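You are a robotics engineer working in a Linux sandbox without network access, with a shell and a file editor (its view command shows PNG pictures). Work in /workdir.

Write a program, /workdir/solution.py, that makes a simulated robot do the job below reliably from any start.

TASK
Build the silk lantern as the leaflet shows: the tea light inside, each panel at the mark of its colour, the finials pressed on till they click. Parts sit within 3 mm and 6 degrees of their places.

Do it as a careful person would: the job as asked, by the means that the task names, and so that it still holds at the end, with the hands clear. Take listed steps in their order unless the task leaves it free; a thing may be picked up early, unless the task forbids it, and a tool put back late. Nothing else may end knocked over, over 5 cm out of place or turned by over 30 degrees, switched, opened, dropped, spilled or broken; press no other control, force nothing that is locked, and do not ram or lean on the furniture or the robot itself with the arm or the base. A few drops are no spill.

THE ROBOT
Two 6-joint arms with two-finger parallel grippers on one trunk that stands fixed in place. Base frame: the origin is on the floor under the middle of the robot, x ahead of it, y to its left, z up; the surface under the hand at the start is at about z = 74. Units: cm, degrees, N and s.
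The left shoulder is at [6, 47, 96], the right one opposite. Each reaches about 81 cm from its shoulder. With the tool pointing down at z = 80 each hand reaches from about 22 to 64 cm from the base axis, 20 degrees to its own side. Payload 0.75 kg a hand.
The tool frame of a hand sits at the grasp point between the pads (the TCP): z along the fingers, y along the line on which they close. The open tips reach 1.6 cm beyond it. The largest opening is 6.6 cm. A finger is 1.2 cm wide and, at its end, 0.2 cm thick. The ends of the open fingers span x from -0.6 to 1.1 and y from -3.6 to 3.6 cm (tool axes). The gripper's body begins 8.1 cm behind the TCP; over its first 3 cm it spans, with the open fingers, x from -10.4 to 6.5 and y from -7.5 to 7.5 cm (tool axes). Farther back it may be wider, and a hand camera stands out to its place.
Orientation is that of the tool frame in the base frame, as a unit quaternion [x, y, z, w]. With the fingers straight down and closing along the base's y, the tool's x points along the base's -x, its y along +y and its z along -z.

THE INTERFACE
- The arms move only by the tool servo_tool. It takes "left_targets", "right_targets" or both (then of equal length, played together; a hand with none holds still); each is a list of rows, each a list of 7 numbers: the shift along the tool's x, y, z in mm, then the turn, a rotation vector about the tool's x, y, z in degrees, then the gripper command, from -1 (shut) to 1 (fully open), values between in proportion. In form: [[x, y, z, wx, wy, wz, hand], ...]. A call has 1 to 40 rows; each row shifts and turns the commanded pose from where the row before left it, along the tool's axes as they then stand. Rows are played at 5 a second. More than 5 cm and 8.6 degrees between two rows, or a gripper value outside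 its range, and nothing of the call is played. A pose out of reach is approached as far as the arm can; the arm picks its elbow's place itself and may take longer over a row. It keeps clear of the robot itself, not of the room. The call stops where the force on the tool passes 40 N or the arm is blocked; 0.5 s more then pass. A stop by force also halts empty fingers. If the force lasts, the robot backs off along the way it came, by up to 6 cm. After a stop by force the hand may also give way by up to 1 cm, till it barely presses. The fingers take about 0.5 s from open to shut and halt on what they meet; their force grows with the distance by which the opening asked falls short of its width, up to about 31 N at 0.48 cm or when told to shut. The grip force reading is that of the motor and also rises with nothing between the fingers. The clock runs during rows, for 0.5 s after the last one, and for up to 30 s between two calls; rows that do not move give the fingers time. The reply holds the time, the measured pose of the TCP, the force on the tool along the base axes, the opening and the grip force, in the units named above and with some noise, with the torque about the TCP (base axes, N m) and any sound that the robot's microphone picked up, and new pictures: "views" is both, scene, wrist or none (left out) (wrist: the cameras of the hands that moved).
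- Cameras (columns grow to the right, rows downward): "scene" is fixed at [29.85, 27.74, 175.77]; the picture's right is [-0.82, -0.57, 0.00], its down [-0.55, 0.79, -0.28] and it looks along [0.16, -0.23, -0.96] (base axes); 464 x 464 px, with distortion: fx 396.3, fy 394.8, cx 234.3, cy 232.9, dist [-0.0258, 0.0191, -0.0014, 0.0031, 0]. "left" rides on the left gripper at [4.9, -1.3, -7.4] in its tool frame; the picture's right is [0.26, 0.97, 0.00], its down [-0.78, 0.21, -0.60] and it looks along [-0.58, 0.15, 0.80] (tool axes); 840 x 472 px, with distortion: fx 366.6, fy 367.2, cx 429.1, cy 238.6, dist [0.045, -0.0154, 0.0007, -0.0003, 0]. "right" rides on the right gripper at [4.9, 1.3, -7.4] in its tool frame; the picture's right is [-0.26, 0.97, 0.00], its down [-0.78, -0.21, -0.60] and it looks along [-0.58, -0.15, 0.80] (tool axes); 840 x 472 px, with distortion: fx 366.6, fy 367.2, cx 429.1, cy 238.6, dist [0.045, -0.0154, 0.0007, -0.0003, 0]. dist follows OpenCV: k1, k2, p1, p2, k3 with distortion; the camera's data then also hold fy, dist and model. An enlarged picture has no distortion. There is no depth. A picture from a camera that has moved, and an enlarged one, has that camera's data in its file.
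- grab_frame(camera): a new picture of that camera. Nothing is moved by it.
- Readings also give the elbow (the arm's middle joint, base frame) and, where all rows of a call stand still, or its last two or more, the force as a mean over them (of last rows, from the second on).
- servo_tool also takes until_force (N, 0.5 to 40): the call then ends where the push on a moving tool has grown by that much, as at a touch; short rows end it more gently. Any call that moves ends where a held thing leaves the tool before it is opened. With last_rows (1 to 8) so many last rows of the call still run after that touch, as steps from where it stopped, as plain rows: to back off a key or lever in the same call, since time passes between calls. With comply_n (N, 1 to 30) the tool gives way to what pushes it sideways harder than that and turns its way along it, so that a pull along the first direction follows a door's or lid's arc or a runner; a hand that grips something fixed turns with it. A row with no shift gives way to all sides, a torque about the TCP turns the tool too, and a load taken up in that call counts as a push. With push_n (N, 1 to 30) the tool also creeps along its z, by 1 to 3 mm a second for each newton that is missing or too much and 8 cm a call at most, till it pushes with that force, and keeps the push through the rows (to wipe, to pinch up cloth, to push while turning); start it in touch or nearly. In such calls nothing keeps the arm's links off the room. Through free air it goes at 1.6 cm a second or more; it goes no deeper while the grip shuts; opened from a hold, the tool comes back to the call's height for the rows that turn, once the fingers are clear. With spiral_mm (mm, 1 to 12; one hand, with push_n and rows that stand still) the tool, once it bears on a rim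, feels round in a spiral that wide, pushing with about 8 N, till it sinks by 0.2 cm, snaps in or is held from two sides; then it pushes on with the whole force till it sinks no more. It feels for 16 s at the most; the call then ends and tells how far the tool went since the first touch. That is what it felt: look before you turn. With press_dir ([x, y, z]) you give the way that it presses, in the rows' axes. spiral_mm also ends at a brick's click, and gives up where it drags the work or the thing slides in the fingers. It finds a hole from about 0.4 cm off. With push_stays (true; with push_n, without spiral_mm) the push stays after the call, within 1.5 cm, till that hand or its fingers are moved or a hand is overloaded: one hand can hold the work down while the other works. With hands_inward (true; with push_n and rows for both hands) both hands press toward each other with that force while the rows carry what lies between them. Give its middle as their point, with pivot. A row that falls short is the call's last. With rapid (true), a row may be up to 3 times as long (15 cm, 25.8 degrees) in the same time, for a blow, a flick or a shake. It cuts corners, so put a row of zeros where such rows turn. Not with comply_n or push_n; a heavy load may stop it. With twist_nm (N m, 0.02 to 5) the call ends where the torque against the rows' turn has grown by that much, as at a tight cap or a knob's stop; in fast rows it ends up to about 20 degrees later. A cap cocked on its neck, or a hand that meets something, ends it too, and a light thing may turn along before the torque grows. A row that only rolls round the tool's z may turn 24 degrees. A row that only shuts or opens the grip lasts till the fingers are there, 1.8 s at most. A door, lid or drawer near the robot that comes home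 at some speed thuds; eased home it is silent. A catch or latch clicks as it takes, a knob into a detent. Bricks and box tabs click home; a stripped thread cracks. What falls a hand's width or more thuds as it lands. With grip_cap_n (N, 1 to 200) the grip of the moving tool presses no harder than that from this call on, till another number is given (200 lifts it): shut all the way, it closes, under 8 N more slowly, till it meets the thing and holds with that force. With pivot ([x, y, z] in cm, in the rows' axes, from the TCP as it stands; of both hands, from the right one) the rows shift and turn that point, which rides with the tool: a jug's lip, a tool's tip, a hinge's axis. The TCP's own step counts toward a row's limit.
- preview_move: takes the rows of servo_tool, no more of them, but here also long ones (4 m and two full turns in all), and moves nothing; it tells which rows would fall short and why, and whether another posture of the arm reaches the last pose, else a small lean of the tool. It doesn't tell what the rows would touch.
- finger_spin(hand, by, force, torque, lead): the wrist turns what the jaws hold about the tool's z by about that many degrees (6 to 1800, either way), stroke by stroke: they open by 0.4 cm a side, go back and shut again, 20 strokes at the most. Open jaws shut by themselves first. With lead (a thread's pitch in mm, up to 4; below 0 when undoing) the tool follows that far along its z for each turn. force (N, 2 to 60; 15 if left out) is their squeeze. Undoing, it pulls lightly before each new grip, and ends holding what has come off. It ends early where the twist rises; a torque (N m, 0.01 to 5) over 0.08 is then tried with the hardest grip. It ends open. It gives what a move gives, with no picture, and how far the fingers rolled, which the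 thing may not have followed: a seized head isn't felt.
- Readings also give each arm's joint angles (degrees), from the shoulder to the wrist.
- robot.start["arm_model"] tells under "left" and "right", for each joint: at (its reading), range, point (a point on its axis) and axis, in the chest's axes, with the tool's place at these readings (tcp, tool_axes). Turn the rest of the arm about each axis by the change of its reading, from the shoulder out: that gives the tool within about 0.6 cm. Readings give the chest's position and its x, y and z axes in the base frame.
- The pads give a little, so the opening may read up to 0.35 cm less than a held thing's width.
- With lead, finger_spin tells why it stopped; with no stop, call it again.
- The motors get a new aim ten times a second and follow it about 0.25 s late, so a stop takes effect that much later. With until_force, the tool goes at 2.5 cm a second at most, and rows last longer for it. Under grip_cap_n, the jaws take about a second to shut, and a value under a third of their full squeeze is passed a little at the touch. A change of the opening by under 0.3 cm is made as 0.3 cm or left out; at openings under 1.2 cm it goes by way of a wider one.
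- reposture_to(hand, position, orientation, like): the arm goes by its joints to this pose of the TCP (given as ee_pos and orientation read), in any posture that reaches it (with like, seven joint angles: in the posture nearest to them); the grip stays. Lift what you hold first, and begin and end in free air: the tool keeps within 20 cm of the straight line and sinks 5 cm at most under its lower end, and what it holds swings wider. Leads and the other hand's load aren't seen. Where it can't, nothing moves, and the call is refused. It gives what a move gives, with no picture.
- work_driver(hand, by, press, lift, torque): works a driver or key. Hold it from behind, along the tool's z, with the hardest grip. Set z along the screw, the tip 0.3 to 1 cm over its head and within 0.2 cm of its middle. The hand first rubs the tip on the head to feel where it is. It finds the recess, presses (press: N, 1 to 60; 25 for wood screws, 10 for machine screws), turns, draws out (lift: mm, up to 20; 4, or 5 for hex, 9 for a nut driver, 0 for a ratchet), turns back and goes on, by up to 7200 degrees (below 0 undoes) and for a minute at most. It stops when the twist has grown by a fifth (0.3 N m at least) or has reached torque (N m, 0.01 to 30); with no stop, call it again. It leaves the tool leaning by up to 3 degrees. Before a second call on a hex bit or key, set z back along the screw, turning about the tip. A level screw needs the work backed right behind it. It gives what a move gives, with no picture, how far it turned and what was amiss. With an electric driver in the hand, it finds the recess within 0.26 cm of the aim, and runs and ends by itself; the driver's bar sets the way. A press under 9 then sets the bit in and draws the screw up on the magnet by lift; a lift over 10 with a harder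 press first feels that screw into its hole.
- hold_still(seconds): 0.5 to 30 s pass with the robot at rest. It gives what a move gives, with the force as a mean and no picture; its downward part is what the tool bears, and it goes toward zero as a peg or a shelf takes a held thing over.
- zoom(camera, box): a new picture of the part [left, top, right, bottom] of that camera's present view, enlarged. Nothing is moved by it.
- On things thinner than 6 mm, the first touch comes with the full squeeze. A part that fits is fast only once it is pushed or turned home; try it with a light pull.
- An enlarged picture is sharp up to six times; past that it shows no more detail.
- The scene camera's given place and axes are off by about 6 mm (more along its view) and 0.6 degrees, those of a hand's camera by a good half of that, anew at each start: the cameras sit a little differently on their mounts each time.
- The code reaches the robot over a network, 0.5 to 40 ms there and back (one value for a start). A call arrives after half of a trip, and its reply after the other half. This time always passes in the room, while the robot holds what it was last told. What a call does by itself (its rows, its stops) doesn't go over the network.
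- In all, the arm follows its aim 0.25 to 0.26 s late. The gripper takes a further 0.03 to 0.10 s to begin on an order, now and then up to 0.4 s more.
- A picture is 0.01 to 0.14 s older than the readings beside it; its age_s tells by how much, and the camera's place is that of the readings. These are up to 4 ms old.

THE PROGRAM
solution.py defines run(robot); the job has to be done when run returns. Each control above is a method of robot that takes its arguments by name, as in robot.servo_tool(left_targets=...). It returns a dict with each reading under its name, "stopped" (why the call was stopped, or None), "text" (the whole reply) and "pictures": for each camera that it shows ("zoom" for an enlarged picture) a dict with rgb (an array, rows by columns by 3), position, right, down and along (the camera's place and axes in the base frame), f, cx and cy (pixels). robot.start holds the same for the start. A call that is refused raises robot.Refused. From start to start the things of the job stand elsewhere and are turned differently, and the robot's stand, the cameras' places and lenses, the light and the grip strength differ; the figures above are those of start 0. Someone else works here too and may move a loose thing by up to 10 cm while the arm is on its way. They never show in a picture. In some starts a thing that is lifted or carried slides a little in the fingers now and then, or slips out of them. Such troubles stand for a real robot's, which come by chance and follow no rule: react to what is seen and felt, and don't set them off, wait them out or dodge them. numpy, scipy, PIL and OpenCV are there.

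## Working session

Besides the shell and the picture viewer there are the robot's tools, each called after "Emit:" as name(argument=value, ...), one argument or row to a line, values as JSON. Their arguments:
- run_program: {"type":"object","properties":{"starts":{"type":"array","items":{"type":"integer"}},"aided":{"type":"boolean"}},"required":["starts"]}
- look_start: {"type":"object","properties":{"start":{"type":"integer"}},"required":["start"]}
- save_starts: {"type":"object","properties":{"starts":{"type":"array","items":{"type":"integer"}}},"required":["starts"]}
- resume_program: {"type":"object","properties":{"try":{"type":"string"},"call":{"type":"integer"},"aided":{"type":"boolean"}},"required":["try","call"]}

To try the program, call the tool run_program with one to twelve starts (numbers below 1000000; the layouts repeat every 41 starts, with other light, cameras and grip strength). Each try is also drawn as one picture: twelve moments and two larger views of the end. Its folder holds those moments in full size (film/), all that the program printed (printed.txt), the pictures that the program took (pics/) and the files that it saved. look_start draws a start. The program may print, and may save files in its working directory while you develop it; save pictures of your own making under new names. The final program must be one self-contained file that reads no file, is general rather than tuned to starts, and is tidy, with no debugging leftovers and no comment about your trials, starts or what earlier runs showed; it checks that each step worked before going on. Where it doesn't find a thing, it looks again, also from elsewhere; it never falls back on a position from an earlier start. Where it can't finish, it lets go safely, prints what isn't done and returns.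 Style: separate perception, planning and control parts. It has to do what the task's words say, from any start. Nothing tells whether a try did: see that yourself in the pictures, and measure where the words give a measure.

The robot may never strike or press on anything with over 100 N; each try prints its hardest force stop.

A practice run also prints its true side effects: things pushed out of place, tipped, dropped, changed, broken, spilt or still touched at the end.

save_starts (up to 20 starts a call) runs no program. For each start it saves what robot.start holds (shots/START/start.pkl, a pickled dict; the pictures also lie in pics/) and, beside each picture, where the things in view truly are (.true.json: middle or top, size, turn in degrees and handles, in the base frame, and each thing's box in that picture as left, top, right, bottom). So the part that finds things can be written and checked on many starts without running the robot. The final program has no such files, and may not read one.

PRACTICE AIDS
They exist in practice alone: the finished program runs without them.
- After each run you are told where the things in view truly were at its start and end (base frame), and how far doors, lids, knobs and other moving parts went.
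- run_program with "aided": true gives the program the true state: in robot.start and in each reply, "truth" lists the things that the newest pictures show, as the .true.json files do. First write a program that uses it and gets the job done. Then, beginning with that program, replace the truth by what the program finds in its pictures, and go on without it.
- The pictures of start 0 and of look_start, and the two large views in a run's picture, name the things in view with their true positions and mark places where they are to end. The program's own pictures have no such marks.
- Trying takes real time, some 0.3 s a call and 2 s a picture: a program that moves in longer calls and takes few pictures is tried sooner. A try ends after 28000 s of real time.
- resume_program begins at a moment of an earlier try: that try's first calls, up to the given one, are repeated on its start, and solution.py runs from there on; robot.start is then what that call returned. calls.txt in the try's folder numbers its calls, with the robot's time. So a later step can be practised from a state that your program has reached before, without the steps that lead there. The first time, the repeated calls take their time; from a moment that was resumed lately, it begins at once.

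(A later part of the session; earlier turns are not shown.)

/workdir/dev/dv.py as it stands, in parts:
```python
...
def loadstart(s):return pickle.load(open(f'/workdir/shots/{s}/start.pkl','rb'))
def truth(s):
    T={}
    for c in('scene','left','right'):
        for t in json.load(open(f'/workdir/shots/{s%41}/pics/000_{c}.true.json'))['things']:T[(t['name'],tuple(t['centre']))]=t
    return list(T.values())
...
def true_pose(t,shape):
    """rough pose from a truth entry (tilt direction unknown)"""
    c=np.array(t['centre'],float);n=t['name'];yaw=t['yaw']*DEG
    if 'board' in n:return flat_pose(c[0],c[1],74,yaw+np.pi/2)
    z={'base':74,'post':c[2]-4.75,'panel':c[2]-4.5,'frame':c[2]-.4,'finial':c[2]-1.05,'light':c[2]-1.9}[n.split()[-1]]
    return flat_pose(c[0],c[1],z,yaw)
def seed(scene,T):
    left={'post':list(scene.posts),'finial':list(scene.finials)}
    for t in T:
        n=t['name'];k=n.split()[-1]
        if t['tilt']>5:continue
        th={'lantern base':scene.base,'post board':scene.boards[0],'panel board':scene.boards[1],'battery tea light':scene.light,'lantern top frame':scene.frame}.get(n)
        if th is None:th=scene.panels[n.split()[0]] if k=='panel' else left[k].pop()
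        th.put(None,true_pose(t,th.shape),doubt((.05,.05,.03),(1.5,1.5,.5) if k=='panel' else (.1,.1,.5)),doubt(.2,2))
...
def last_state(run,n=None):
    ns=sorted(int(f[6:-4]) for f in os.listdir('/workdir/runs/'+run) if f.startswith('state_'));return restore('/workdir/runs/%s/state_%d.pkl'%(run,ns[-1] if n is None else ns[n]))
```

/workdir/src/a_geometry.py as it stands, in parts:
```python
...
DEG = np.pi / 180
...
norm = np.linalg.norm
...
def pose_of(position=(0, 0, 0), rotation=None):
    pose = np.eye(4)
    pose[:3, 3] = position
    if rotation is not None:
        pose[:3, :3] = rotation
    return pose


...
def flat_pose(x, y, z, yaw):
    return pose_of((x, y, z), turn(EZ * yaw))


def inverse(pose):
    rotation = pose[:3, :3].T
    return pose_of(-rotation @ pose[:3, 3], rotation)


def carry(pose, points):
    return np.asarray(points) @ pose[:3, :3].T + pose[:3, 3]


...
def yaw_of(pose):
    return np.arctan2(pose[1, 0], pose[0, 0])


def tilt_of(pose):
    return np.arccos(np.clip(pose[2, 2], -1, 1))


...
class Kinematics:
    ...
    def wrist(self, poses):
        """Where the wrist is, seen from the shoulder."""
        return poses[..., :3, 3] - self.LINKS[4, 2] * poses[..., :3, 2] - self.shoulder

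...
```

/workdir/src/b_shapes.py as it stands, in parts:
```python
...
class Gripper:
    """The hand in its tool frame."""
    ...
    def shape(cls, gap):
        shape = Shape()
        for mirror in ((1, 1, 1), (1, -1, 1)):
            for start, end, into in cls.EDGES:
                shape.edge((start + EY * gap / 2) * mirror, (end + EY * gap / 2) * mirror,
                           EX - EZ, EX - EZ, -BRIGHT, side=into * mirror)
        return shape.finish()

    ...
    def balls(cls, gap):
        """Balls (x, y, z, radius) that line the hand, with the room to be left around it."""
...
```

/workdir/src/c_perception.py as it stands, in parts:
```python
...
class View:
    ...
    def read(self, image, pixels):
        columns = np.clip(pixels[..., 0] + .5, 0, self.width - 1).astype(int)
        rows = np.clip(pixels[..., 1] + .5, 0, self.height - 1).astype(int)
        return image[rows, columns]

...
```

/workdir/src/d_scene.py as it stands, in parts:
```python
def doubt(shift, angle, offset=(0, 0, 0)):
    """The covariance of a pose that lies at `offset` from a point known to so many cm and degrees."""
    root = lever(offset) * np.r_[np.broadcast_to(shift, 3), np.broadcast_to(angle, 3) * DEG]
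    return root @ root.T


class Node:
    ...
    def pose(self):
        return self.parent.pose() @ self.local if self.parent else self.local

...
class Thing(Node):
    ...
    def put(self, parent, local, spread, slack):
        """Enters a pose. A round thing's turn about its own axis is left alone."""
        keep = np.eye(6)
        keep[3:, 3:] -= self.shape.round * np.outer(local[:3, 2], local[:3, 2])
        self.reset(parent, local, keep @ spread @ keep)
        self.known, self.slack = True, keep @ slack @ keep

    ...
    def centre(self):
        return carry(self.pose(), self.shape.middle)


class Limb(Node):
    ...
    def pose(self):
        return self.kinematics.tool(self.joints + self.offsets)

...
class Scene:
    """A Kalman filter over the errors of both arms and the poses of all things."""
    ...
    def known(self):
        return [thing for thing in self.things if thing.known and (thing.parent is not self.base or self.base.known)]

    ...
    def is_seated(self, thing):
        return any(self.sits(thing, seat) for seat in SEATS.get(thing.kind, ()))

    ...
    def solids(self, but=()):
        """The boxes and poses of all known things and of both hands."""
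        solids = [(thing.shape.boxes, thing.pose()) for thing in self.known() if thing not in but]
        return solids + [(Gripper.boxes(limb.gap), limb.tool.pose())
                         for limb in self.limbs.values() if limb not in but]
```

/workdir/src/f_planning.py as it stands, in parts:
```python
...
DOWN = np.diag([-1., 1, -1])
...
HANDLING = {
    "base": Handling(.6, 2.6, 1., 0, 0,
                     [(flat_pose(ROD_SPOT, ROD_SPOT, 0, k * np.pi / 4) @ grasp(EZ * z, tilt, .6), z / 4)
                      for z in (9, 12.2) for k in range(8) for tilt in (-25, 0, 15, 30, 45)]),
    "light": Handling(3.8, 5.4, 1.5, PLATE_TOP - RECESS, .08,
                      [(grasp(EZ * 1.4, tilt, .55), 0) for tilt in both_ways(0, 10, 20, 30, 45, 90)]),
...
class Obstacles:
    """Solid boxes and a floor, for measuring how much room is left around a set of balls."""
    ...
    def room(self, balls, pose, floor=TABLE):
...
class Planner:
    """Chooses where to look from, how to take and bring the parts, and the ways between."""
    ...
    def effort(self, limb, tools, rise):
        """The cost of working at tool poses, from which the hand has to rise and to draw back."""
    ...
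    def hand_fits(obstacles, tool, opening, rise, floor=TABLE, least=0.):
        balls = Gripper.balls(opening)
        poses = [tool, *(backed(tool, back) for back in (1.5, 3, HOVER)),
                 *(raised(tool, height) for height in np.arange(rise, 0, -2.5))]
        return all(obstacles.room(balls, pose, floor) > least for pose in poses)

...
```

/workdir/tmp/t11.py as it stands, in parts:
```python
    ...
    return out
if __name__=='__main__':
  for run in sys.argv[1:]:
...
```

```bash
cd /workdir; cat tmp/k5.py; cat tmp/k6.py; for s in 2 6 7; do echo == $s; grep -E "press|PRESSED|RESULT.*finial" runs/028_start$s/notes.txt | cut -c1-150 | head -70; done
```

```text
exec(open('/workdir/dev/dv.py').read())
import re
for s in (2,5,6,7,15,24):
    run='028_start%d'%s;L=loadlog(run);print('==',s);N=open(f'runs/{run}/notes.txt').read().split('\n')
    for n,(name,kw,r) in enumerate(L):
        if r.get('heard'):
            h='left' if 'left_targets' in kw else 'right';rows=np.array(kw.get(h+'_targets',[[0]*7]))
            print('  heard',n,r['heard'],h,len(rows),'hand',rows[-1,6].round(2),'F before',L[n-1][2][h+'_wrist_force'],'after',r[h+'_wrist_force'],'|',[l.split()[2] for l in N if l.split()[:1] in([str(n-1)],[str(n)]) and 'fit' not in l],'gap',L[n-1][2][h+'_finger_gap'],r[h+'_finger_gap'])
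    for i,l in enumerate(N):
        if 'PRESSED False' in l:print('  no  ',[x for x in N[:i] if ' press ' in x][-1])
import re,numpy as np
for s in (2,5,6,7,15,24):
    N=open(f'/workdir/runs/028_start{s}/notes.txt').read().split('\n');seq=[];rc=[]
    for l in N:
        w=l.split()
        if len(w)>2 and w[2]=='drift':seq=[];rc=[]
        if len(w)>2 and w[2] in('press','reach'):
            v=np.array(re.findall(r'-?\d+\.?\d*',l[l.index('['):]),float);(seq if w[2]=='press' else rc).append(v)
        if len(w)>2 and w[2]=='PRESSED':
            print(s,w[3][0],w[4][0],'aim(%.1f,%.1f)'%tuple(rc[-1][:2]),'F0 %.0f'%seq[0][5],' '.join('%.0f:%.1f'%(v[5],np.hypot(*v[:2])) for v in seq[1:]))
== 2
800 t1254.9 RESULT False finial [0.58 1.39 0.73] [([38.5, 6.2, 86.9], 57.0, 0)]
809 t1274.1 press [0. 0. 0.] [ 3.7 -4.5 10.3]
810 t1275.0 press [ 0.81 -0.11 -0.2 ] [ 4.3 -6.1 13.7]
811 t1276.0 press [ 1.21 -0.22 -0.43] [ 2.9 -3.9 16.2]
812 t1276.9 press [ 1.19 -0.12 -0.39] [ 3.  -3.8 16.6]
813 t1277.8 press [ 1.17 -0.11 -0.41] [ 2.6 -2.4 18.4]
814 t1278.7 press [ 1.26 -0.12 -0.4 ] [ 2.3 -2.4 21. ]
815 t1279.6 press [ 1.25 -0.11 -0.42] [ 1.  -0.2 22.1]
816 t1280.6 press [ 1.52 -0.   -0.61] [ 0.1  0.5 24.2]
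817 t1281.5 press [ 2.04 -0.41 -0.41] [ 1.5  0.5 27.3]
818 t1282.4 press [ 3.33 -0.35 -0.31] [ 2.2  0.2 30.3]
819 t1283.3 press [ 3.28 -0.31 -0.41] [ 1.7  1.9 32.8]
820 t1284.2 press [ 3.48 -0.41 -0.42] [ 3.6  1.8 35.2]
821 t1285.2 PRESSED False left 180.0 [[38.6, 6.1, 86.9]]
832 t1306.8 press [0. 0. 0.] [ 3.8 -5.2 10.8]
833 t1307.8 press [ 0.07 -0.98 -0.18] [ 3.1 -6.1 11.4]
834 t1308.7 press [ 0.16 -1.38 -0.48] [ 4.4 -7.  15.1]
835 t1309.6 press [-0.05 -1.2  -0.59] [ 4.3 -6.  16.4]
836 t1310.5 press [ 0.05 -1.22 -0.6 ] [ 3.6 -4.1 19.1]
837 t1311.4 press [ 0.04 -1.19 -0.6 ] [ 2.6 -3.1 18.6]
838 t1312.3 press [-0.08 -1.11 -0.6 ] [ 2.2 -4.1 22.1]
839 t1313.3 press [ 0.21 -1.21 -0.69] [ 0.  -1.9 24.5]
840 t1314.2 press [ 0.48 -1.3  -0.69] [ 0.8 -2.  26.7]
841 t1315.1 press [ 1.71 -1.45 -0.89] [-0.2 -1.  29.8]
842 t1316.0 press [ 1.69 -1.45 -0.9 ] [ 1.7 -3.2 32. ]
843 t1317.0 press [ 1.47 -1.34 -0.98] [ 1.  -1.4 34.6]
844 t1317.9 press [ 1.34 -1.35 -1.09] [ 0.3 -2.5 36.9]
845 t1318.6 PRESSED False left 180.0 [[38.6, 6.1, 86.8]]
856 t1338.9 press [0. 0. 0.] [ 5.1 -6.  13.1]
857 t1339.8 press [-0.09 -0.63 -0.21] [ 5.  -3.4 14.4]
858 t1340.7 press [ 0.01 -0.62 -0.31] [ 4.4 -3.8 18.2]
859 t1341.6 press [-0.   -0.59 -0.3 ] [ 2.9 -3.3 20.1]
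860 t1342.5 press [-0.08 -0.51 -0.31] [ 3.2 -2.  21.2]
861 t1343.5 press [ 0.03 -0.62 -0.3 ] [ 0.   1.5 21.2]
862 t1344.4 press [ 0.4  -0.69 -0.33] [ 1.5  0.6 25.4]
863 t1345.3 press [ 1.78 -1.07 -0.1 ] [ 2.3  1.4 28. ]
864 t1346.2 press [ 2.1  -1.1  -0.12] [ 1.5 -0.8 30.2]
865 t1347.1 press [ 1.27 -0.85 -0.23] [ 1.2 -0.4 32. ]
866 t1348.1 press [ 2.07 -0.96 -0.24] [ 1.1  2.3 36.5]
867 t1348.8 PRESSED False left 180.0 [[38.7, 6.1, 86.8]]
936 t1436.8 RESULT False finial [0.13 1.65 0.04] [([28.7, 7.6, 86.9], 51.0, 0)]
946 t1456.5 press [0. 0. 0.] [ 1.3 -2.6  6.5]
947 t1457.4 press [ 0.32 -0.53 -0.2 ] [0.4 0.1 9.8]
948 t1458.4 press [ 0.2  -0.68 -1.29] [ 1.7 -1.8 15.2]
949 t1459.1 PRESSED True left 180.0 [[28.7, 7.6, 86.8]]
1037 t1568.7 RESULT False finial [0.1  1.86 0.22] [([37.2, -3.8, 86.9], 137.0, 0)]
1047 t1591.3 press [0. 0. 0.] [ 4.2  4.1 10.1]
1048 t1592.2 press [ 0.23  0.43 -0.09] [ 4.1  3.8 13. ]
1049 t1593.1 press [ 0.31  0.41 -0.08] [ 5.3  4.5 15.8]
1050 t1594.0 press [ 0.32  0.5  -0.26] [ 4.   3.8 15.6]
1051 t1595.0 press [ 1.12  0.21 -0.85] [ 5.3  3.5 17. ]
1052 t1595.9 press [ 1.21 -0.02 -0.95] [ 4.3  3.8 18.5]
1053 t1596.8 press [ 1.33  0.11 -0.94] [ 2.5  0.3 21.3]
1054 t1597.7 press [ 1.32  0.08 -0.93] [ 3.8  1.8 22.4]
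1055 t1598.6 press [ 1.24  0.08 -0.9 ] [ 3.5  1.2 25. ]
1056 t1599.5 press [ 1.34  0.17 -1.  ] [ 2.5 -0.2 27.4]
1057 t1600.5 press [ 1.34  0.15 -0.98] [ 3.  -1.  30.1]
1058 t1601.4 press [ 1.33  0.35 -0.96] [ 1.9 -1.9 32.4]
1059 t1602.3 press [ 1.63  0.32 -0.99] [ 1.1 -3.4 37.7]
1060 t1603.0 PRESSED False right 180.0 [[37.3, -3.7, 86.9]]
1072 t1625.8 press [0. 0. 0.] [3.8 3.9 9.4]
1073 t1626.7 press [0.2  0.21 0.04] [ 2.7  4.8 12.7]
1074 t1627.6 press [ 0.19  0.91 -0.37] [ 3.4  2.3 13.2]
1075 t1628.5 press [ 0.18  1.31 -0.58] [ 5.1  3.9 16.9]
1076 t1629.5 press [ 0.05  1.27 -0.57] [ 3.5  3.9 18.2]
1077 t1630.4 press [ 0.05  1.19 -0.53] [ 1.3  2.9 20.2]
1078 t1631.3 press [ 0.13  1.17 -0.63] [ 1.   1.5 21.9]
1079 t1632.2 press [ 0.15  1.19 -0.63] [ 0.6  1.7 22.7]
1080 t1633.1 press [ 0.06  1.1  -0.7 ] [ 0.9  2.5 25.2]
1081 t1634.0 press [ 0.14  1.1  -0.7 ] [-0.3 -0.8 30.3]
== 6
741 t1252.4 RESULT False finial [0.8  1.71 0.39] [([38.3, 7.4, 86.9], 13.0, 0)]
752 t1278.0 press [0. 0. 0.] [ 1.4 -1.9  3.1]
753 t1278.9 press [ 0.57 -0.29 -1.15] [ 4.  -4.6 14. ]
754 t1279.9 press [ 0.76 -0.5  -1.37] [ 3.4 -4.  16.5]
755 t1280.8 press [ 0.46 -1.02 -1.85] [ 3.  -3.8 18. ]
756 t1281.8 press [ 0.43 -1.01 -1.88] [ 2.5 -3.5 17.9]
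757 t1282.7 press [ 0.32 -0.94 -1.94] [ 1.9 -3.5 20.4]
758 t1283.6 press [ 0.4  -1.04 -2.04] [ 0.4 -1.1 22.6]
759 t1284.6 press [ 0.59 -1.13 -2.08] [ 0.7  0.2 25.8]
760 t1285.5 press [ 0.66 -1.14 -2.23] [-0.9 -0.6 28.1]
761 t1286.5 press [ 1.51 -1.14 -2.15] [-0.2  1.9 30.5]
762 t1287.4 press [ 1.51 -1.19 -2.21] [-0.4  1.7 34.5]
763 t1288.3 press [ 1.58 -1.19 -2.35] [-0.8  2.7 37.2]
764 t1289.1 PRESSED False left 180.0 [[38.4, 7.3, 86.9]]
775 t1310.8 press [0. 0. 0.] [ 3.8 -3.8 10.7]
776 t1311.7 press [ 0.36 -0.38 -0.23] [ 3.2 -3.9 12.7]
777 t1312.7 press [ 0.97 -0.64 -0.76] [ 3.7 -3.9 15.7]
778 t1313.6 press [ 1.16 -0.83 -0.98] [ 1.9 -1.1 17.4]
779 t1314.5 press [ 1.31 -0.9  -1.04] [ 2.4 -1.5 19.3]
780 t1315.5 press [ 1.33 -0.85 -1.08] [ 3.1 -1.5 20.9]
781 t1316.4 press [ 1.3  -0.84 -1.14] [ 3.2  0.1 23.1]
782 t1317.3 press [ 1.41 -0.94 -1.26] [ 1.5  0.5 25.3]
783 t1318.3 press [ 1.77 -1.14 -1.42] [ 1.1  0.  29.1]
784 t1319.2 press [ 1.75 -1.04 -1.49] [ 1.9  0.3 31.8]
785 t1320.2 press [ 2.03 -1.14 -1.62] [ 0.8  1.6 34. ]
786 t1321.1 press [ 2.32 -1.37 -1.69] [ 0.6  2.1 37.8]
787 t1321.9 PRESSED False left 180.0 [[38.5, 7.3, 86.8]]
797 t1340.5 press [0. 0. 0.] [ 5.3 -5.5 12.4]
798 t1341.4 press [ 0.19 -0.21 -0.1 ] [ 3.8 -2.5 13.6]
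799 t1342.4 press [ 1.   -0.37 -0.74] [ 5.  -4.  15.8]
800 t1343.3 press [ 1.08 -0.38 -0.87] [ 3.6 -3.3 16.9]
801 t1344.2 press [ 0.99 -0.31 -0.94] [ 3.5 -1.9 18.8]
802 t1345.2 press [ 1.04 -0.36 -0.96] [ 2.8 -0.8 21.2]
803 t1346.1 press [ 0.94 -0.33 -1.03] [ 2.5 -0.8 22.8]
804 t1347.1 press [ 1.03 -0.33 -1.05] [ 2.2  0.5 24.9]
805 t1348.0 press [ 1.1  -0.34 -1.19] [ 2.6  0.3 28.9]
806 t1349.0 press [ 1.29 -0.44 -1.24] [ 1.8  1.9 31.4]
807 t1349.9 press [ 1.55 -0.45 -1.29] [ 1.   1.4 35.7]
808 t1350.7 PRESSED False left 180.0 [[38.5, 7.3, 86.8]]
861 t1428.5 RESULT False finial [0.24 2.26 0.07] [([38.3, -2.7, 86.9], -51.0, 0)]
870 t1445.1 press [0. 0. 0.] [0.7 1.  2.5]
871 t1446.0 press [ 0.45  0.46 -1.17] [-0.3  1.4  4.7]
872 t1447.0 press [ 1.08  1.09 -1.36] [ 1.6  1.4 11. ]
873 t1447.9 press [ 1.43  1.22 -1.44] [ 3.3  3.5 14.7]
874 t1448.9 press [ 1.85  1.5  -1.53] [ 3.   4.7 14.6]
875 t1449.8 press [ 1.92  1.54 -1.51] [ 3.5  4.1 17. ]
876 t1450.8 press [ 1.69  1.28 -1.6 ] [ 3.2  3.1 17.5]
877 t1451.7 press [ 1.57  1.21 -1.79] [ 2.5  3.  19.7]
878 t1452.7 press [ 1.39  1.25 -1.78] [ 1.5  0.8 22.1]
879 t1453.6 press [ 1.3   1.26 -1.75] [ 1.5  0.5 25.7]
880 t1454.5 press [ 1.28  1.24 -1.73] [ 1.3  1.9 27.7]
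881 t1455.5 press [ 1.32  1.17 -1.83] [ 1.5  1.4 28.3]
882 t1456.4 press [ 1.36  1.13 -1.77] [ 1.4  0.8 32.2]
883 t1457.4 press [ 1.73  1.36 -1.79] [-0.1 -2.5 34.7]
884 t1458.3 press [ 1.56  1.25 -1.87] [ 0.5 -0.7 36.8]
885 t1459.0 PRESSED False right 170.0 [[38.4, -2.6, 86.9]]
896 t1477.0 press [0. 0. 0.] [4.1 5.5 7.7]
897 t1478.0 press [ 0.27  0.21 -0.2 ] [ 3.8  4.5 12.3]
898 t1478.9 press [ 0.32  0.46 -0.26] [ 1.8  3.  10.9]
899 t1479.9 press [ 0.85  1.28 -0.63] [ 2.6  4.4 13.2]
900 t1480.8 press [ 1.1   1.58 -0.73] [ 1.9  3.7 16.4]
901 t1481.8 press [ 0.94  1.45 -0.81] [ 2.1  4.2 16.7]
902 t1482.7 press [ 0.88  1.21 -0.9 ] [ 1.8  4.3 17.8]
903 t1483.7 press [ 0.73  1.08 -0.99] [ 1.9  4.5 20. ]
904 t1484.6 press [ 0.93  1.11 -1.09] [-0.9  2.3 22.3]
905 t1485.5 press [ 1.07  1.16 -1.07] [-0.8  0.3 24.2]
906 t1486.5 press [ 1.23  1.1  -1.05] [-0.9  0.9 26.9]
907 t1487.4 press [ 1.43  1.12 -1.12] [-1.   0.6 30. ]
908 t1488.4 press [ 1.51  1.23 -1.1 ] [ 0.5  1.3 30.8]
909 t1489.3 press [ 1.86  1.07 -1.17] [ 0.   0.4 32.3]
== 7
1033 t1645.5 RESULT False finial [0.22 1.3  0.18] [([45.5, 1.6, 86.9], -104.0, 0)]
1046 t1669.5 press [0. 0. 0.] [ 8.7 -8.8  1.9]
1047 t1670.4 press [ 0.47 -0.21  0.  ] [ 6.8 -8.8  2.8]
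1048 t1671.3 press [ 0.34 -0.13  0.01] [ 3.6 -5.4  2.9]
1049 t1672.2 press [ 0.41 -0.27 -0.09] [ 6.1 -7.3  5. ]
1050 t1673.2 press [ 0.67 -0.95 -0.49] [ 4.5 -6.3  6.2]
1051 t1674.1 press [ 0.69 -1.01 -0.56] [ 5.4 -6.2  7.3]
1052 t1675.0 press [ 0.51 -1.02 -0.67] [ 5.8 -6.3  8.8]
1053 t1676.0 press [ 0.46 -1.04 -0.74] [ 5.2 -6.  10.1]
1054 t1676.9 press [ 0.73 -1.45 -0.77] [ 5.9 -7.3 10.6]
1055 t1677.8 press [ 0.82 -1.59 -0.98] [ 4.8 -6.1 11.9]
1056 t1678.7 press [ 0.66 -1.5  -0.96] [ 4.4 -6.7 13.4]
1057 t1679.7 press [ 0.61 -1.52 -0.95] [ 4.  -5.6 14.3]
1058 t1680.6 press [ 0.46 -1.37 -1.07] [ 4.9 -6.1 15.4]
1059 t1681.5 press [ 0.42 -1.36 -1.04] [ 2.  -4.2 17.8]
1060 t1682.4 press [ 0.47 -1.28 -1.15] [ 2.8 -3.2 18.8]
1061 t1683.3 press [ 0.78 -1.38 -1.13] [ 1.2 -2.1 20. ]
1062 t1684.3 press [ 0.93 -1.32 -1.13] [ 1.5 -2.6 21.2]
1063 t1685.2 press [ 1.36 -1.35 -1.34] [ 2.1 -3.  23.5]
1064 t1686.1 press [ 1.45 -1.4  -1.31] [ 1.9 -1.8 24.9]
1065 t1687.0 press [ 1.8  -1.51 -1.23] [ 1.8 -2.5 26.9]
1066 t1688.0 press [ 2.08 -1.35 -1.22] [ 2.6 -2.8 28.6]
1067 t1688.9 press [ 2.21 -1.46 -1.31] [ 2.4 -4.2 29.3]
1068 t1689.8 press [ 2.06 -1.38 -1.31] [ 2.1 -2.2 31.7]
1069 t1690.7 press [ 2.23 -1.54 -1.2 ] [ 3.  -1.4 33.9]
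1071 t1692.6 PRESSED True left 160.0 [[45.5, 1.5, 86.8]]
1170 t1816.9 RESULT True finial [0.29 0.55 0.19] [([35.7, 3.7, 86.8], 56.0, 0)]
1179 t1836.0 press [0. 0. 0.] [ 1.2 -0.9  3.7]
1180 t1836.9 press [ 0.17  0.12 -0.59] [ 0.4 -2.2 10.8]
1181 t1837.8 press [ 0.36 -0.08 -0.72] [ 2.4 -1.9 17.4]
1182 t1838.7 press [ 0.44 -0.19 -0.79] [ 2.3 -2.1 18.9]
1183 t1839.7 press [ 0.62 -0.29 -0.79] [ 0.6 -1.3 20.1]
1184 t1840.6 press [ 0.7  -0.38 -0.99] [ 1.  -1.3 22. ]
1185 t1841.5 press [ 0.88 -0.58 -1.09] [-0.4  1.1 23.2]
1186 t1842.4 press [ 0.95 -0.67 -1.06] [-0.3  1.5 26.6]
1187 t1843.3 press [ 1.25 -1.17 -1.07] [-1.   2.3 28.4]
1188 t1844.2 press [ 1.34 -1.29 -1.16] [ 0.8  0.8 31.4]
1189 t1845.2 press [ 1.44 -1.37 -1.18] [ 0.1  1.4 33. ]
1190 t1846.1 press [ 1.89 -1.96 -1.37] [ 0.8 -0.3 33.6]
1191 t1847.0 press [ 2.19 -2.3  -1.54] [ 1.5 -1.6 37.3]
1192 t1847.7 PRESSED False left 180.0 [[35.7, 3.6, 86.8]]
1204 t1869.7 press [0. 0. 0.] [ 3.2 -3.6 10.7]
1205 t1870.7 press [-0.06  0.01 -0.08] [ 5.1 -5.  14.2]
1206 t1871.6 press [-0.06 -0.21 -0.18] [ 2.5 -2.6 16.1]
1207 t1872.5 press [ 0.03 -0.31 -0.19] [ 1.6 -1.8 18.2]
1208 t1873.4 press [ 0.12 -0.81  0.  ] [ 0.6 -0.4 19.9]
1209 t1874.4 press [ 0.09 -0.89 -0.1 ] [ 0.6 -1.2 20.8]
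1210 t1875.3 press [ 0.07 -0.99 -0.1 ] [ 1.1  0.5 24.3]
1211 t1876.2 press [ 0.19 -1.24 -0.21] [-0.4  2.1 26.9]
1212 t1877.2 press [ 0.13 -1.21 -0.23] [ 0.1  2.  29.9]
1213 t1878.1 press [ 0.62 -1.82 -0.52] [-1.6  2.  32.5]
1214 t1879.0 press [ 0.58 -1.82 -0.59] [-2.3  0.8 34.8]
1215 t1879.9 press [ 0.78 -2.35 -0.61] [-1.4  2.1 36.2]
1216 t1880.7 PRESSED False left 180.0 [[35.7, 3.6, 86.8]]
1226 t1899.6 press [0. 0. 0.] [ 1.2 -3.3 11. ]
1227 t1900.5 press [ 0.2  -0.21 -0.1 ] [ 0.8 -2.8 14.7]
1228 t1901.4 press [ 0.16 -0.28 -0.09] [ 1.2 -2.1 17.7]
1229 t1902.3 press [ 0.54 -0.67 -0.09] [ 0.7 -1.4 18.9]
1230 t1903.3 press [ 0.54 -0.8  -0.11] [ 0.3  0.2 21.2]
1231 t1904.2 press [ 0.75 -1.11 -0.1 ] [-0.2 -0.9 21.9]
1232 t1905.1 press [ 0.82 -1.19 -0.21] [-0.7  0.2 23.9]
1233 t1906.0 press [ 0.81 -1.2  -0.5 ] [-0.8  0.2 25.9]
1234 t1906.9 press [ 0.89 -1.31 -0.52] [-0.2  0.1 28.6]
1235 t1907.9 press [ 0.87 -1.4  -0.6 ] [-0.6  0.8 32.1]
1236 t1908.8 press [ 0.98 -1.63 -0.62] [-2.7  1.3 34.6]
1237 t1909.7 press [ 1.04 -1.7  -0.81] [-1.4  2.1 37.3]
1238 t1910.4 PRESSED False left 180.0 [[35.7, 3.6, 86.8]]
1305 t1992.1 RESULT False finial [0.2  0.75 0.12] [([43.4, -8.3, 86.9], 118.0, 0)]
1315 t2007.0 press [0. 0. 0.] [ 4.9  3.8 13.2]
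1316 t2008.0 press [0.19 0.15 0.01] [ 5.1  4.4 14.1]
```

```bash
cd /workdir; cat > tmp/m1.py <<'E'
exec(open('/workdir/dev/dv.py').read())
def scene_of(s):
    st=loadstart(s);sc=Scene(st);left={'post':list(sc.posts),'finial':list(sc.finials)};extra=[]
    for t in truth(s):
        n=t['name'];k=n.split()[-1]
        if k not in('base','post','panel','frame','finial','light') or t['tilt']>5:extra.append(t);continue
        th={'lantern base':sc.base,'battery tea light':sc.light,'lantern top frame':sc.frame}.get(n)
        if th is None:th=sc.panels[n.split()[0]] if k=='panel' else left[k].pop()
        th.put(None,true_pose(t,th.shape),doubt(.05,.5),doubt(.2,2))
    return sc,extra
def best(pl,th,sc):
    h=HANDLING[th.kind];g=np.array([a for a,_ in h.grasps]);tools=(th.pose()@th.shape.symmetries)[:,None]@g
    limbs=list(sc.limbs.values());c=np.array([pl.effort(l,tools,h.lift) for l in limbs]);ob=Obstacles(sc.solids(but=(th,*limbs)))
    for a,v,k in zip(*np.unravel_index(np.argsort(c,axis=None),c.shape)):
        if not np.isfinite(c[a,v,k]):return np.inf,0,0
        if pl.hand_fits(ob,tools[v,k],h.opening,h.lift,th.pose()[2,3]):return c[a,v,k],tilt_of(DOWN_@tools[v,k])/DEG,limbs[a].kinematics.SPAN-norm(limbs[a].kinematics.wrist(tools[v,k]))
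DOWN_=pose_of(rotation=DOWN)
if __name__=='__main__':
  for s in range(41):
    sc,extra=scene_of(s);pl=Planner(sc,None);out=[]
    for th in sc.known():
        if th.kind=='base':continue
        c,t,sp=best(pl,th,sc)
        if c>2.5:
            d=min(norm((th.centre()-l.kinematics.shoulder)[:2]) for l in sc.limbs.values())
            out.append('%s(%.0f,%.0f y%.0f d%.0f) c%.1f t%.0f sp%.1f'%(th.name.split()[0],*th.centre()[:2],yaw_of(th.pose())/DEG,d,c,t,sp))
    lying_=[(t['name'].split()[-1],t['centre'][:2],round(min(np.hypot(t['centre'][0]-6,t['centre'][1]-y) for y in(47,-47))),t['yaw'],t['tilt']) for t in extra if t['tilt']>5]
    print(s,'; '.join(out),lying_ or '')
E
python tmp/m1.py; python - <<'E'
exec(open('/workdir/dev/dv.py').read())
for t in truth(37):print(t['name'],t['centre'],t['size'],t['yaw'])
E
```

```text
0  [('light', [30.7, 17.6], 38, 99.0, 18), ('finial', [60.7, -35.8], 56, -90.0, 90)]
1  [('light', [29.7, 29.4], 30, 164.0, 19), ('finial', [60.2, -38.0], 55, 9.0, 90)]
2  
3  
4  
5  [('light', [30.8, 24.5], 33, 82.0, 22)]
6  [('light', [30.5, 22.9], 34, -156.0, 24), ('finial', [47.6, -33.2], 44, 155.0, 125)]
7 blue(62,20 y-96 d63) c3.8 t40 sp0.9 [('light', [37.2, 27.3], 37, 80.0, 25)]
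8  
9  [('finial', [64.6, -33.2], 60, 3.0, 88)]
10  [('light', [30.7, 24.8], 33, 79.0, 20)]
11  [('light', [36.0, 17.3], 42, 143.0, 19)]
12  
13  
14  
15  [('finial', [54.9, -37.0], 50, 170.0, 90), ('finial', [58.5, -36.8], 53, 19.0, 90)]
16  [('light', [38.0, 36.5], 34, 8.0, 16)]
17  
18  
19  
20  
21  
22  
23  
24  [('light', [35.0, 32.8], 32, 114.0, 25), ('finial', [54.4, -28.9], 52, 177.0, 90), ('finial', [62.9, -28.7], 60, -160.0, 90)]
25  
26  
27 post(62,-9 y-101 d68) c3.2 t46 sp2.0 [('light', [34.7, 36.9], 30, 99.0, 15)]
28  
29  [('light', [27.7, 39.5], 23, 167.0, 18), ('finial', [39.7, -28.9], 38, 21.0, 90)]
30  
31  
32  
33 blue(62,16 y-98 d64) cinf t0 sp0.0 [('finial', [61.4, -41.3], 56, -158.0, 90)]
34 blue(62,24 y-100 d61) c4.0 t30 sp0.6 [('light', [35.2, 20.7], 39, -127.0, 20)]
35  
36 post(63,-7 y-94 d70) c4.7 t46 sp0.7 
37 black(61,16 y-98 d63) c4.6 t40 sp0.5; blue(67,15 y-98 d69) cinf t0 sp0.0 
38 post(61,-7 y-96 d68) c3.1 t46 sp2.0 
39  
40  [('light', [35.8, 17.9], 42, -3.0, 20)]
lantern base [57.1, -4.3, 80.3] [14.8, 14.8, 12.6] -117.0
grooved post [57.2, -21.3, 79.5] [2.2, 2.2, 9.5] -91.0
grooved post [63.7, -21.4, 79.5] [2.2, 2.2, 9.5] -91.0
grooved post [57.1, -27.3, 79.5] [2.2, 2.2, 9.5] -91.0
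grooved post [63.6, -27.4, 79.5] [2.2, 2.2, 9.5] -91.0
battery tea light [45.3, 23.3, 76.7] [3.8, 3.8, 3.8] -11.0
red silk panel [55.9, 16.7, 79.3] [8.5, 0.3, 9.0] -98.0
blue silk panel [66.8, 15.2, 79.3] [8.5, 0.3, 9.0] -98.0
black silk panel [61.3, 16.0, 79.3] [8.5, 0.3, 9.0] -98.0
yellow silk panel [50.4, 17.4, 79.3] [8.5, 0.3, 9.0] -98.0
lantern top frame [45.8, -28.7, 76.4] [13.2, 13.2, 0.8] -91.0
gold finial [57.5, -33.0, 75.8] [1.8, 1.8, 2.1] 89.0
gold finial [63.3, -33.1, 75.8] [1.8, 1.8, 2.1] 89.0
gold finial [61.9, -42.8, 75.0] [1.8, 1.8, 2.1] 161.0
gold finial [69.9, -41.3, 75.0] [1.8, 1.8, 2.1] 17.0
post board [52.6, -28.8, 75.2] [23.0, 28.0, 2.4] -91.0
```

```bash
cd /workdir; cat > tmp/m2.py <<'E'
exec(open('/workdir/dev/dv.py').read())
for s in range(41):
    T=truth(s);B=[t for t in T if t['name']=='panel board'];P=[t for t in T if t['name'].endswith('panel')];L=[t for t in T if 'light' in t['name']]
    if not B:print(s,'none',len(P));continue
    b=B[0];F=inverse(flat_pose(*b['centre'][:2],74,b['yaw']*DEG))
    print(s,b['size'],b['yaw'],sorted((round(float(carry(F,p['centre'])[1]),1),round(float(carry(F,p['centre'])[0]),1),p['name'][:3]) for p in P),carry(F,L[0]['centre']).round(1) if L else '',[t['name'] for t in T if t['name'].split()[-1] not in('base','post','panel','frame','finial','light','board')])
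E
python tmp/m2.py | awk 'NR%3==1'; grep -E "RESULT|TROUBLE|PLAN|STUDY" runs/028_start24/notes.txt | cut -c1-220 | tail -18
```

```text
0 none 4
3 [15.0, 28.0, 2.6] -82.0 [(-5.7, 0.0, 'yel'), (-0.1, -0.0, 'red'), (5.3, 0.0, 'bla'), (10.9, 0.1, 'blu')] [  6.1 -13.1   2.7] []
6 [15.0, 28.0, 2.6] -90.0 [(-5.6, 0.1, 'yel'), (-0.1, 0.0, 'red'), (5.4, 0.0, 'bla'), (10.9, 0.0, 'blu')] [  3.8 -14.9   2.5] []
9 [15.0, 28.0, 2.6] -91.0 [(-5.7, -0.0, 'yel'), (-0.2, 0.0, 'red'), (5.3, 0.0, 'bla'), (10.8, 0.0, 'blu')] [  1.5 -13.6   2.7] []
12 [15.0, 28.0, 2.6] -92.0 [(-5.6, -0.0, 'yel'), (-0.1, -0.1, 'red'), (5.4, -0.1, 'bla'), (10.9, -0.1, 'blu')] [ -6.9 -13.6   2.7] []
15 none 4
18 [15.0, 28.0, 2.6] -100.0 [(-5.6, 0.1, 'yel'), (-0.1, 0.0, 'red'), (5.4, 0.1, 'bla'), (10.9, 0.0, 'blu')] [ -6.4 -10.1   2.7] []
21 [15.0, 28.0, 2.6] -88.0 [(-5.6, 0.0, 'yel'), (-0.1, -0.0, 'red'), (5.4, -0.0, 'bla'), (10.9, 0.1, 'blu')]  []
24 [15.0, 28.0, 2.6] -107.0 [(-5.7, -0.0, 'yel'), (-0.2, -0.0, 'red'), (5.3, -0.1, 'bla'), (10.8, 0.0, 'blu')] [  4.4 -15.    2.5] []
27 [15.0, 28.0, 2.6] -78.0 [(-5.6, 0.0, 'yel'), (-0.1, -0.0, 'red'), (5.4, -0.1, 'bla'), (11.0, -0.1, 'blu')] [ -7.2 -15.6   2.3] []
30 [15.0, 28.0, 2.6] -96.0 [(-5.6, -0.0, 'yel'), (-0.1, 0.0, 'red'), (5.4, -0.1, 'bla'), (10.9, -0.0, 'blu')] [-15.2 -16.4   1.9] []
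33 [15.0, 28.0, 2.6] -98.0 [(-5.7, -0.0, 'yel'), (-0.2, 0.0, 'red'), (5.3, -0.0, 'bla'), (10.8, -0.0, 'blu')] [  3.  -12.3   2.7] []
36 [15.0, 28.0, 2.6] -83.0 [(-5.6, 0.0, 'yel'), (-0.2, -0.0, 'red'), (5.3, 0.1, 'bla'), (10.9, 0.0, 'blu')] [ -2.  -10.    2.7] []
39 [15.0, 28.0, 2.6] -85.0 [(-5.6, 0.0, 'yel'), (-0.2, -0.0, 'red'), (5.3, 0.1, 'bla'), (10.8, 0.1, 'blu')] [ -5.6 -13.8   2.7] []
750 t1313.7 STUDY finial [ 55.53 -19.77  75.82] True [ 55.51 -19.78  75.77] 0.02 [(1.1, 0), (0.52, 93), (0.17, 90), (0.16, 90), (0.16, 125)] [([55.0, -19.7, 75.8], 0)]
759 t1338.8 STUDY finial [ 54.89 -28.99  74.82] True [ 54.91 -28.91  74.82] 90.47 [(1.0, 91), (0.99, 90), (0.99, 91), (0.9, 93), (0.85, 88)] [([54.4, -28.9, 74.9], 90)]
769 t1373.2 STUDY finial [ 63.35 -28.71  74.73] True [ 63.41 -28.78  74.85] 90.59 [(0.99, 91), (0.98, 91), (0.97, 91), (0.94, 91), (0.48, 92)] [([62.9, -28.7, 74.9], 90)]
769 t1373.2 PLAN finial [ 55.51 -19.78  75.76] right tilt -32.0 [-0.33  0.    2.  ] 0 3.02
850 t1489.7 RESULT False finial [0.56 1.88 0.14] [([42.9, 10.2, 86.9], 152.0, 0)]
865 t1521.1 PLAN finial [ 63.91 -21.37  75.8 ] right tilt -32.0 [-0.33  0.    2.  ] 0 2.45
911 t1594.9 RESULT True finial [0.27 0.39 0.32] [([33.0, 11.4, 86.8], -130.0, 0)]
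911 t1594.9 PLAN finial [ 54.9  -28.9   74.81] right tilt -45.0 [-0.6   0.    1.93] 0 4.78
953 t1665.7 RESULT False finial [0.3  1.35 0.06] [([41.8, 0.3, 86.9], -158.0, 0)]
980 t1704.8 TROUBLE no way to bring a finial to its place
980 t1704.8 TROUBLE no way to bring a finial to its place
980 t1704.8 TROUBLE no way to bring a finial to its place
980 t1704.8 TROUBLE no way to bring a finial to its place
980 t1704.8 TROUBLE no way to bring a finial to its place
980 t1704.8 TROUBLE no way to bring a finial to its place
980 t1704.8 TROUBLE no way to bring a finial to its place
980 t1704.8 TROUBLE no way to bring a finial to its place
980 t1704.8 TROUBLE no way to bring a finial to its place
```

```bash
cd /workdir; cat > tmp/m3.py <<'E'
exec(open('/workdir/dev/dv.py').read())
b=last_state('028_start24');sc,pl=b.scene,b.planner
th=[f for f in sc.finials if not sc.is_seated(f)][0];print(th.centre(),th.pose()[:3,2])
h=HANDLING[th.kind];g=np.array([a for a,_ in h.grasps]);tools=(th.pose()@th.shape.symmetries)[:,None]@g
l=sc.limbs['right'];c=pl.effort(l,tools,h.lift);ob=Obstacles(sc.solids(but=(th,*sc.limbs.values())))
floor=(carry(th.pose(),th.shape.point)[:,2]).min();print('floor',floor)
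for v,k in list(zip(*np.unravel_index(np.argsort(c,axis=None),c.shape)))[:12]:
    t=tools[v,k];print(v,'grasp tilt %.0f'%(np.arctan2(-g[k][0,2],-g[k][2,2])/DEG),'c %.1f'%c[v,k],'z',t[:3,2],'y',t[:3,1],'spare %.1f'%(60.1-norm(l.kinematics.wrist(t))),pl.hand_fits(ob,t,h.opening,h.lift,floor),'room %.2f'%ob.room(Gripper.balls(h.opening),t,floor))
E
python tmp/m3.py
```

```text
[ 63.395 -28.788  74.834] [ 0.359 -0.933 -0.01 ]
floor 73.94168012101882
13 grasp tilt 90 c 0.4 z [ 0.233  0.1   -0.967] y [-0.904 -0.344 -0.254] spare 5.3 False room -0.08
1 grasp tilt -90 c 0.4 z [ 0.233  0.1   -0.967] y [0.904 0.344 0.254] spare 5.2 False room -0.08
1 grasp tilt -110 c 0.9 z [ 0.342 -0.225 -0.912] y [0.904 0.344 0.254] spare 4.9 False room -0.21
13 grasp tilt 110 c 0.9 z [ 0.342 -0.225 -0.912] y [-0.904 -0.344 -0.254] spare 4.8 False room -0.21
2 grasp tilt -90 c 1.2 z [ 0.459  0.186 -0.869] y [0.813 0.307 0.496] spare 10.2 False room -0.47
14 grasp tilt 90 c 1.2 z [ 0.459  0.186 -0.869] y [-0.813 -0.307 -0.496] spare 10.3 False room -0.47
2 grasp tilt -110 c 1.5 z [ 0.554 -0.144 -0.82 ] y [0.813 0.307 0.496] spare 9.6 False room -0.58
14 grasp tilt 110 c 1.5 z [ 0.554 -0.144 -0.82 ] y [-0.813 -0.307 -0.496] spare 9.5 False room -0.58
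13 grasp tilt 60 c 2.0 z [ 0.023  0.554 -0.832] y [-0.904 -0.344 -0.254] spare 2.9 False room -0.26
14 grasp tilt 60 c 2.2 z [ 0.218  0.628 -0.747] y [-0.813 -0.307 -0.496] spare 7.0 False room -0.62
1 grasp tilt -60 c 2.2 z [ 0.023  0.554 -0.832] y [0.904 0.344 0.254] spare 2.6 False room -0.26
2 grasp tilt -60 c 2.2 z [ 0.218  0.628 -0.747] y [0.813 0.307 0.496] spare 6.7 False room -0.62
```

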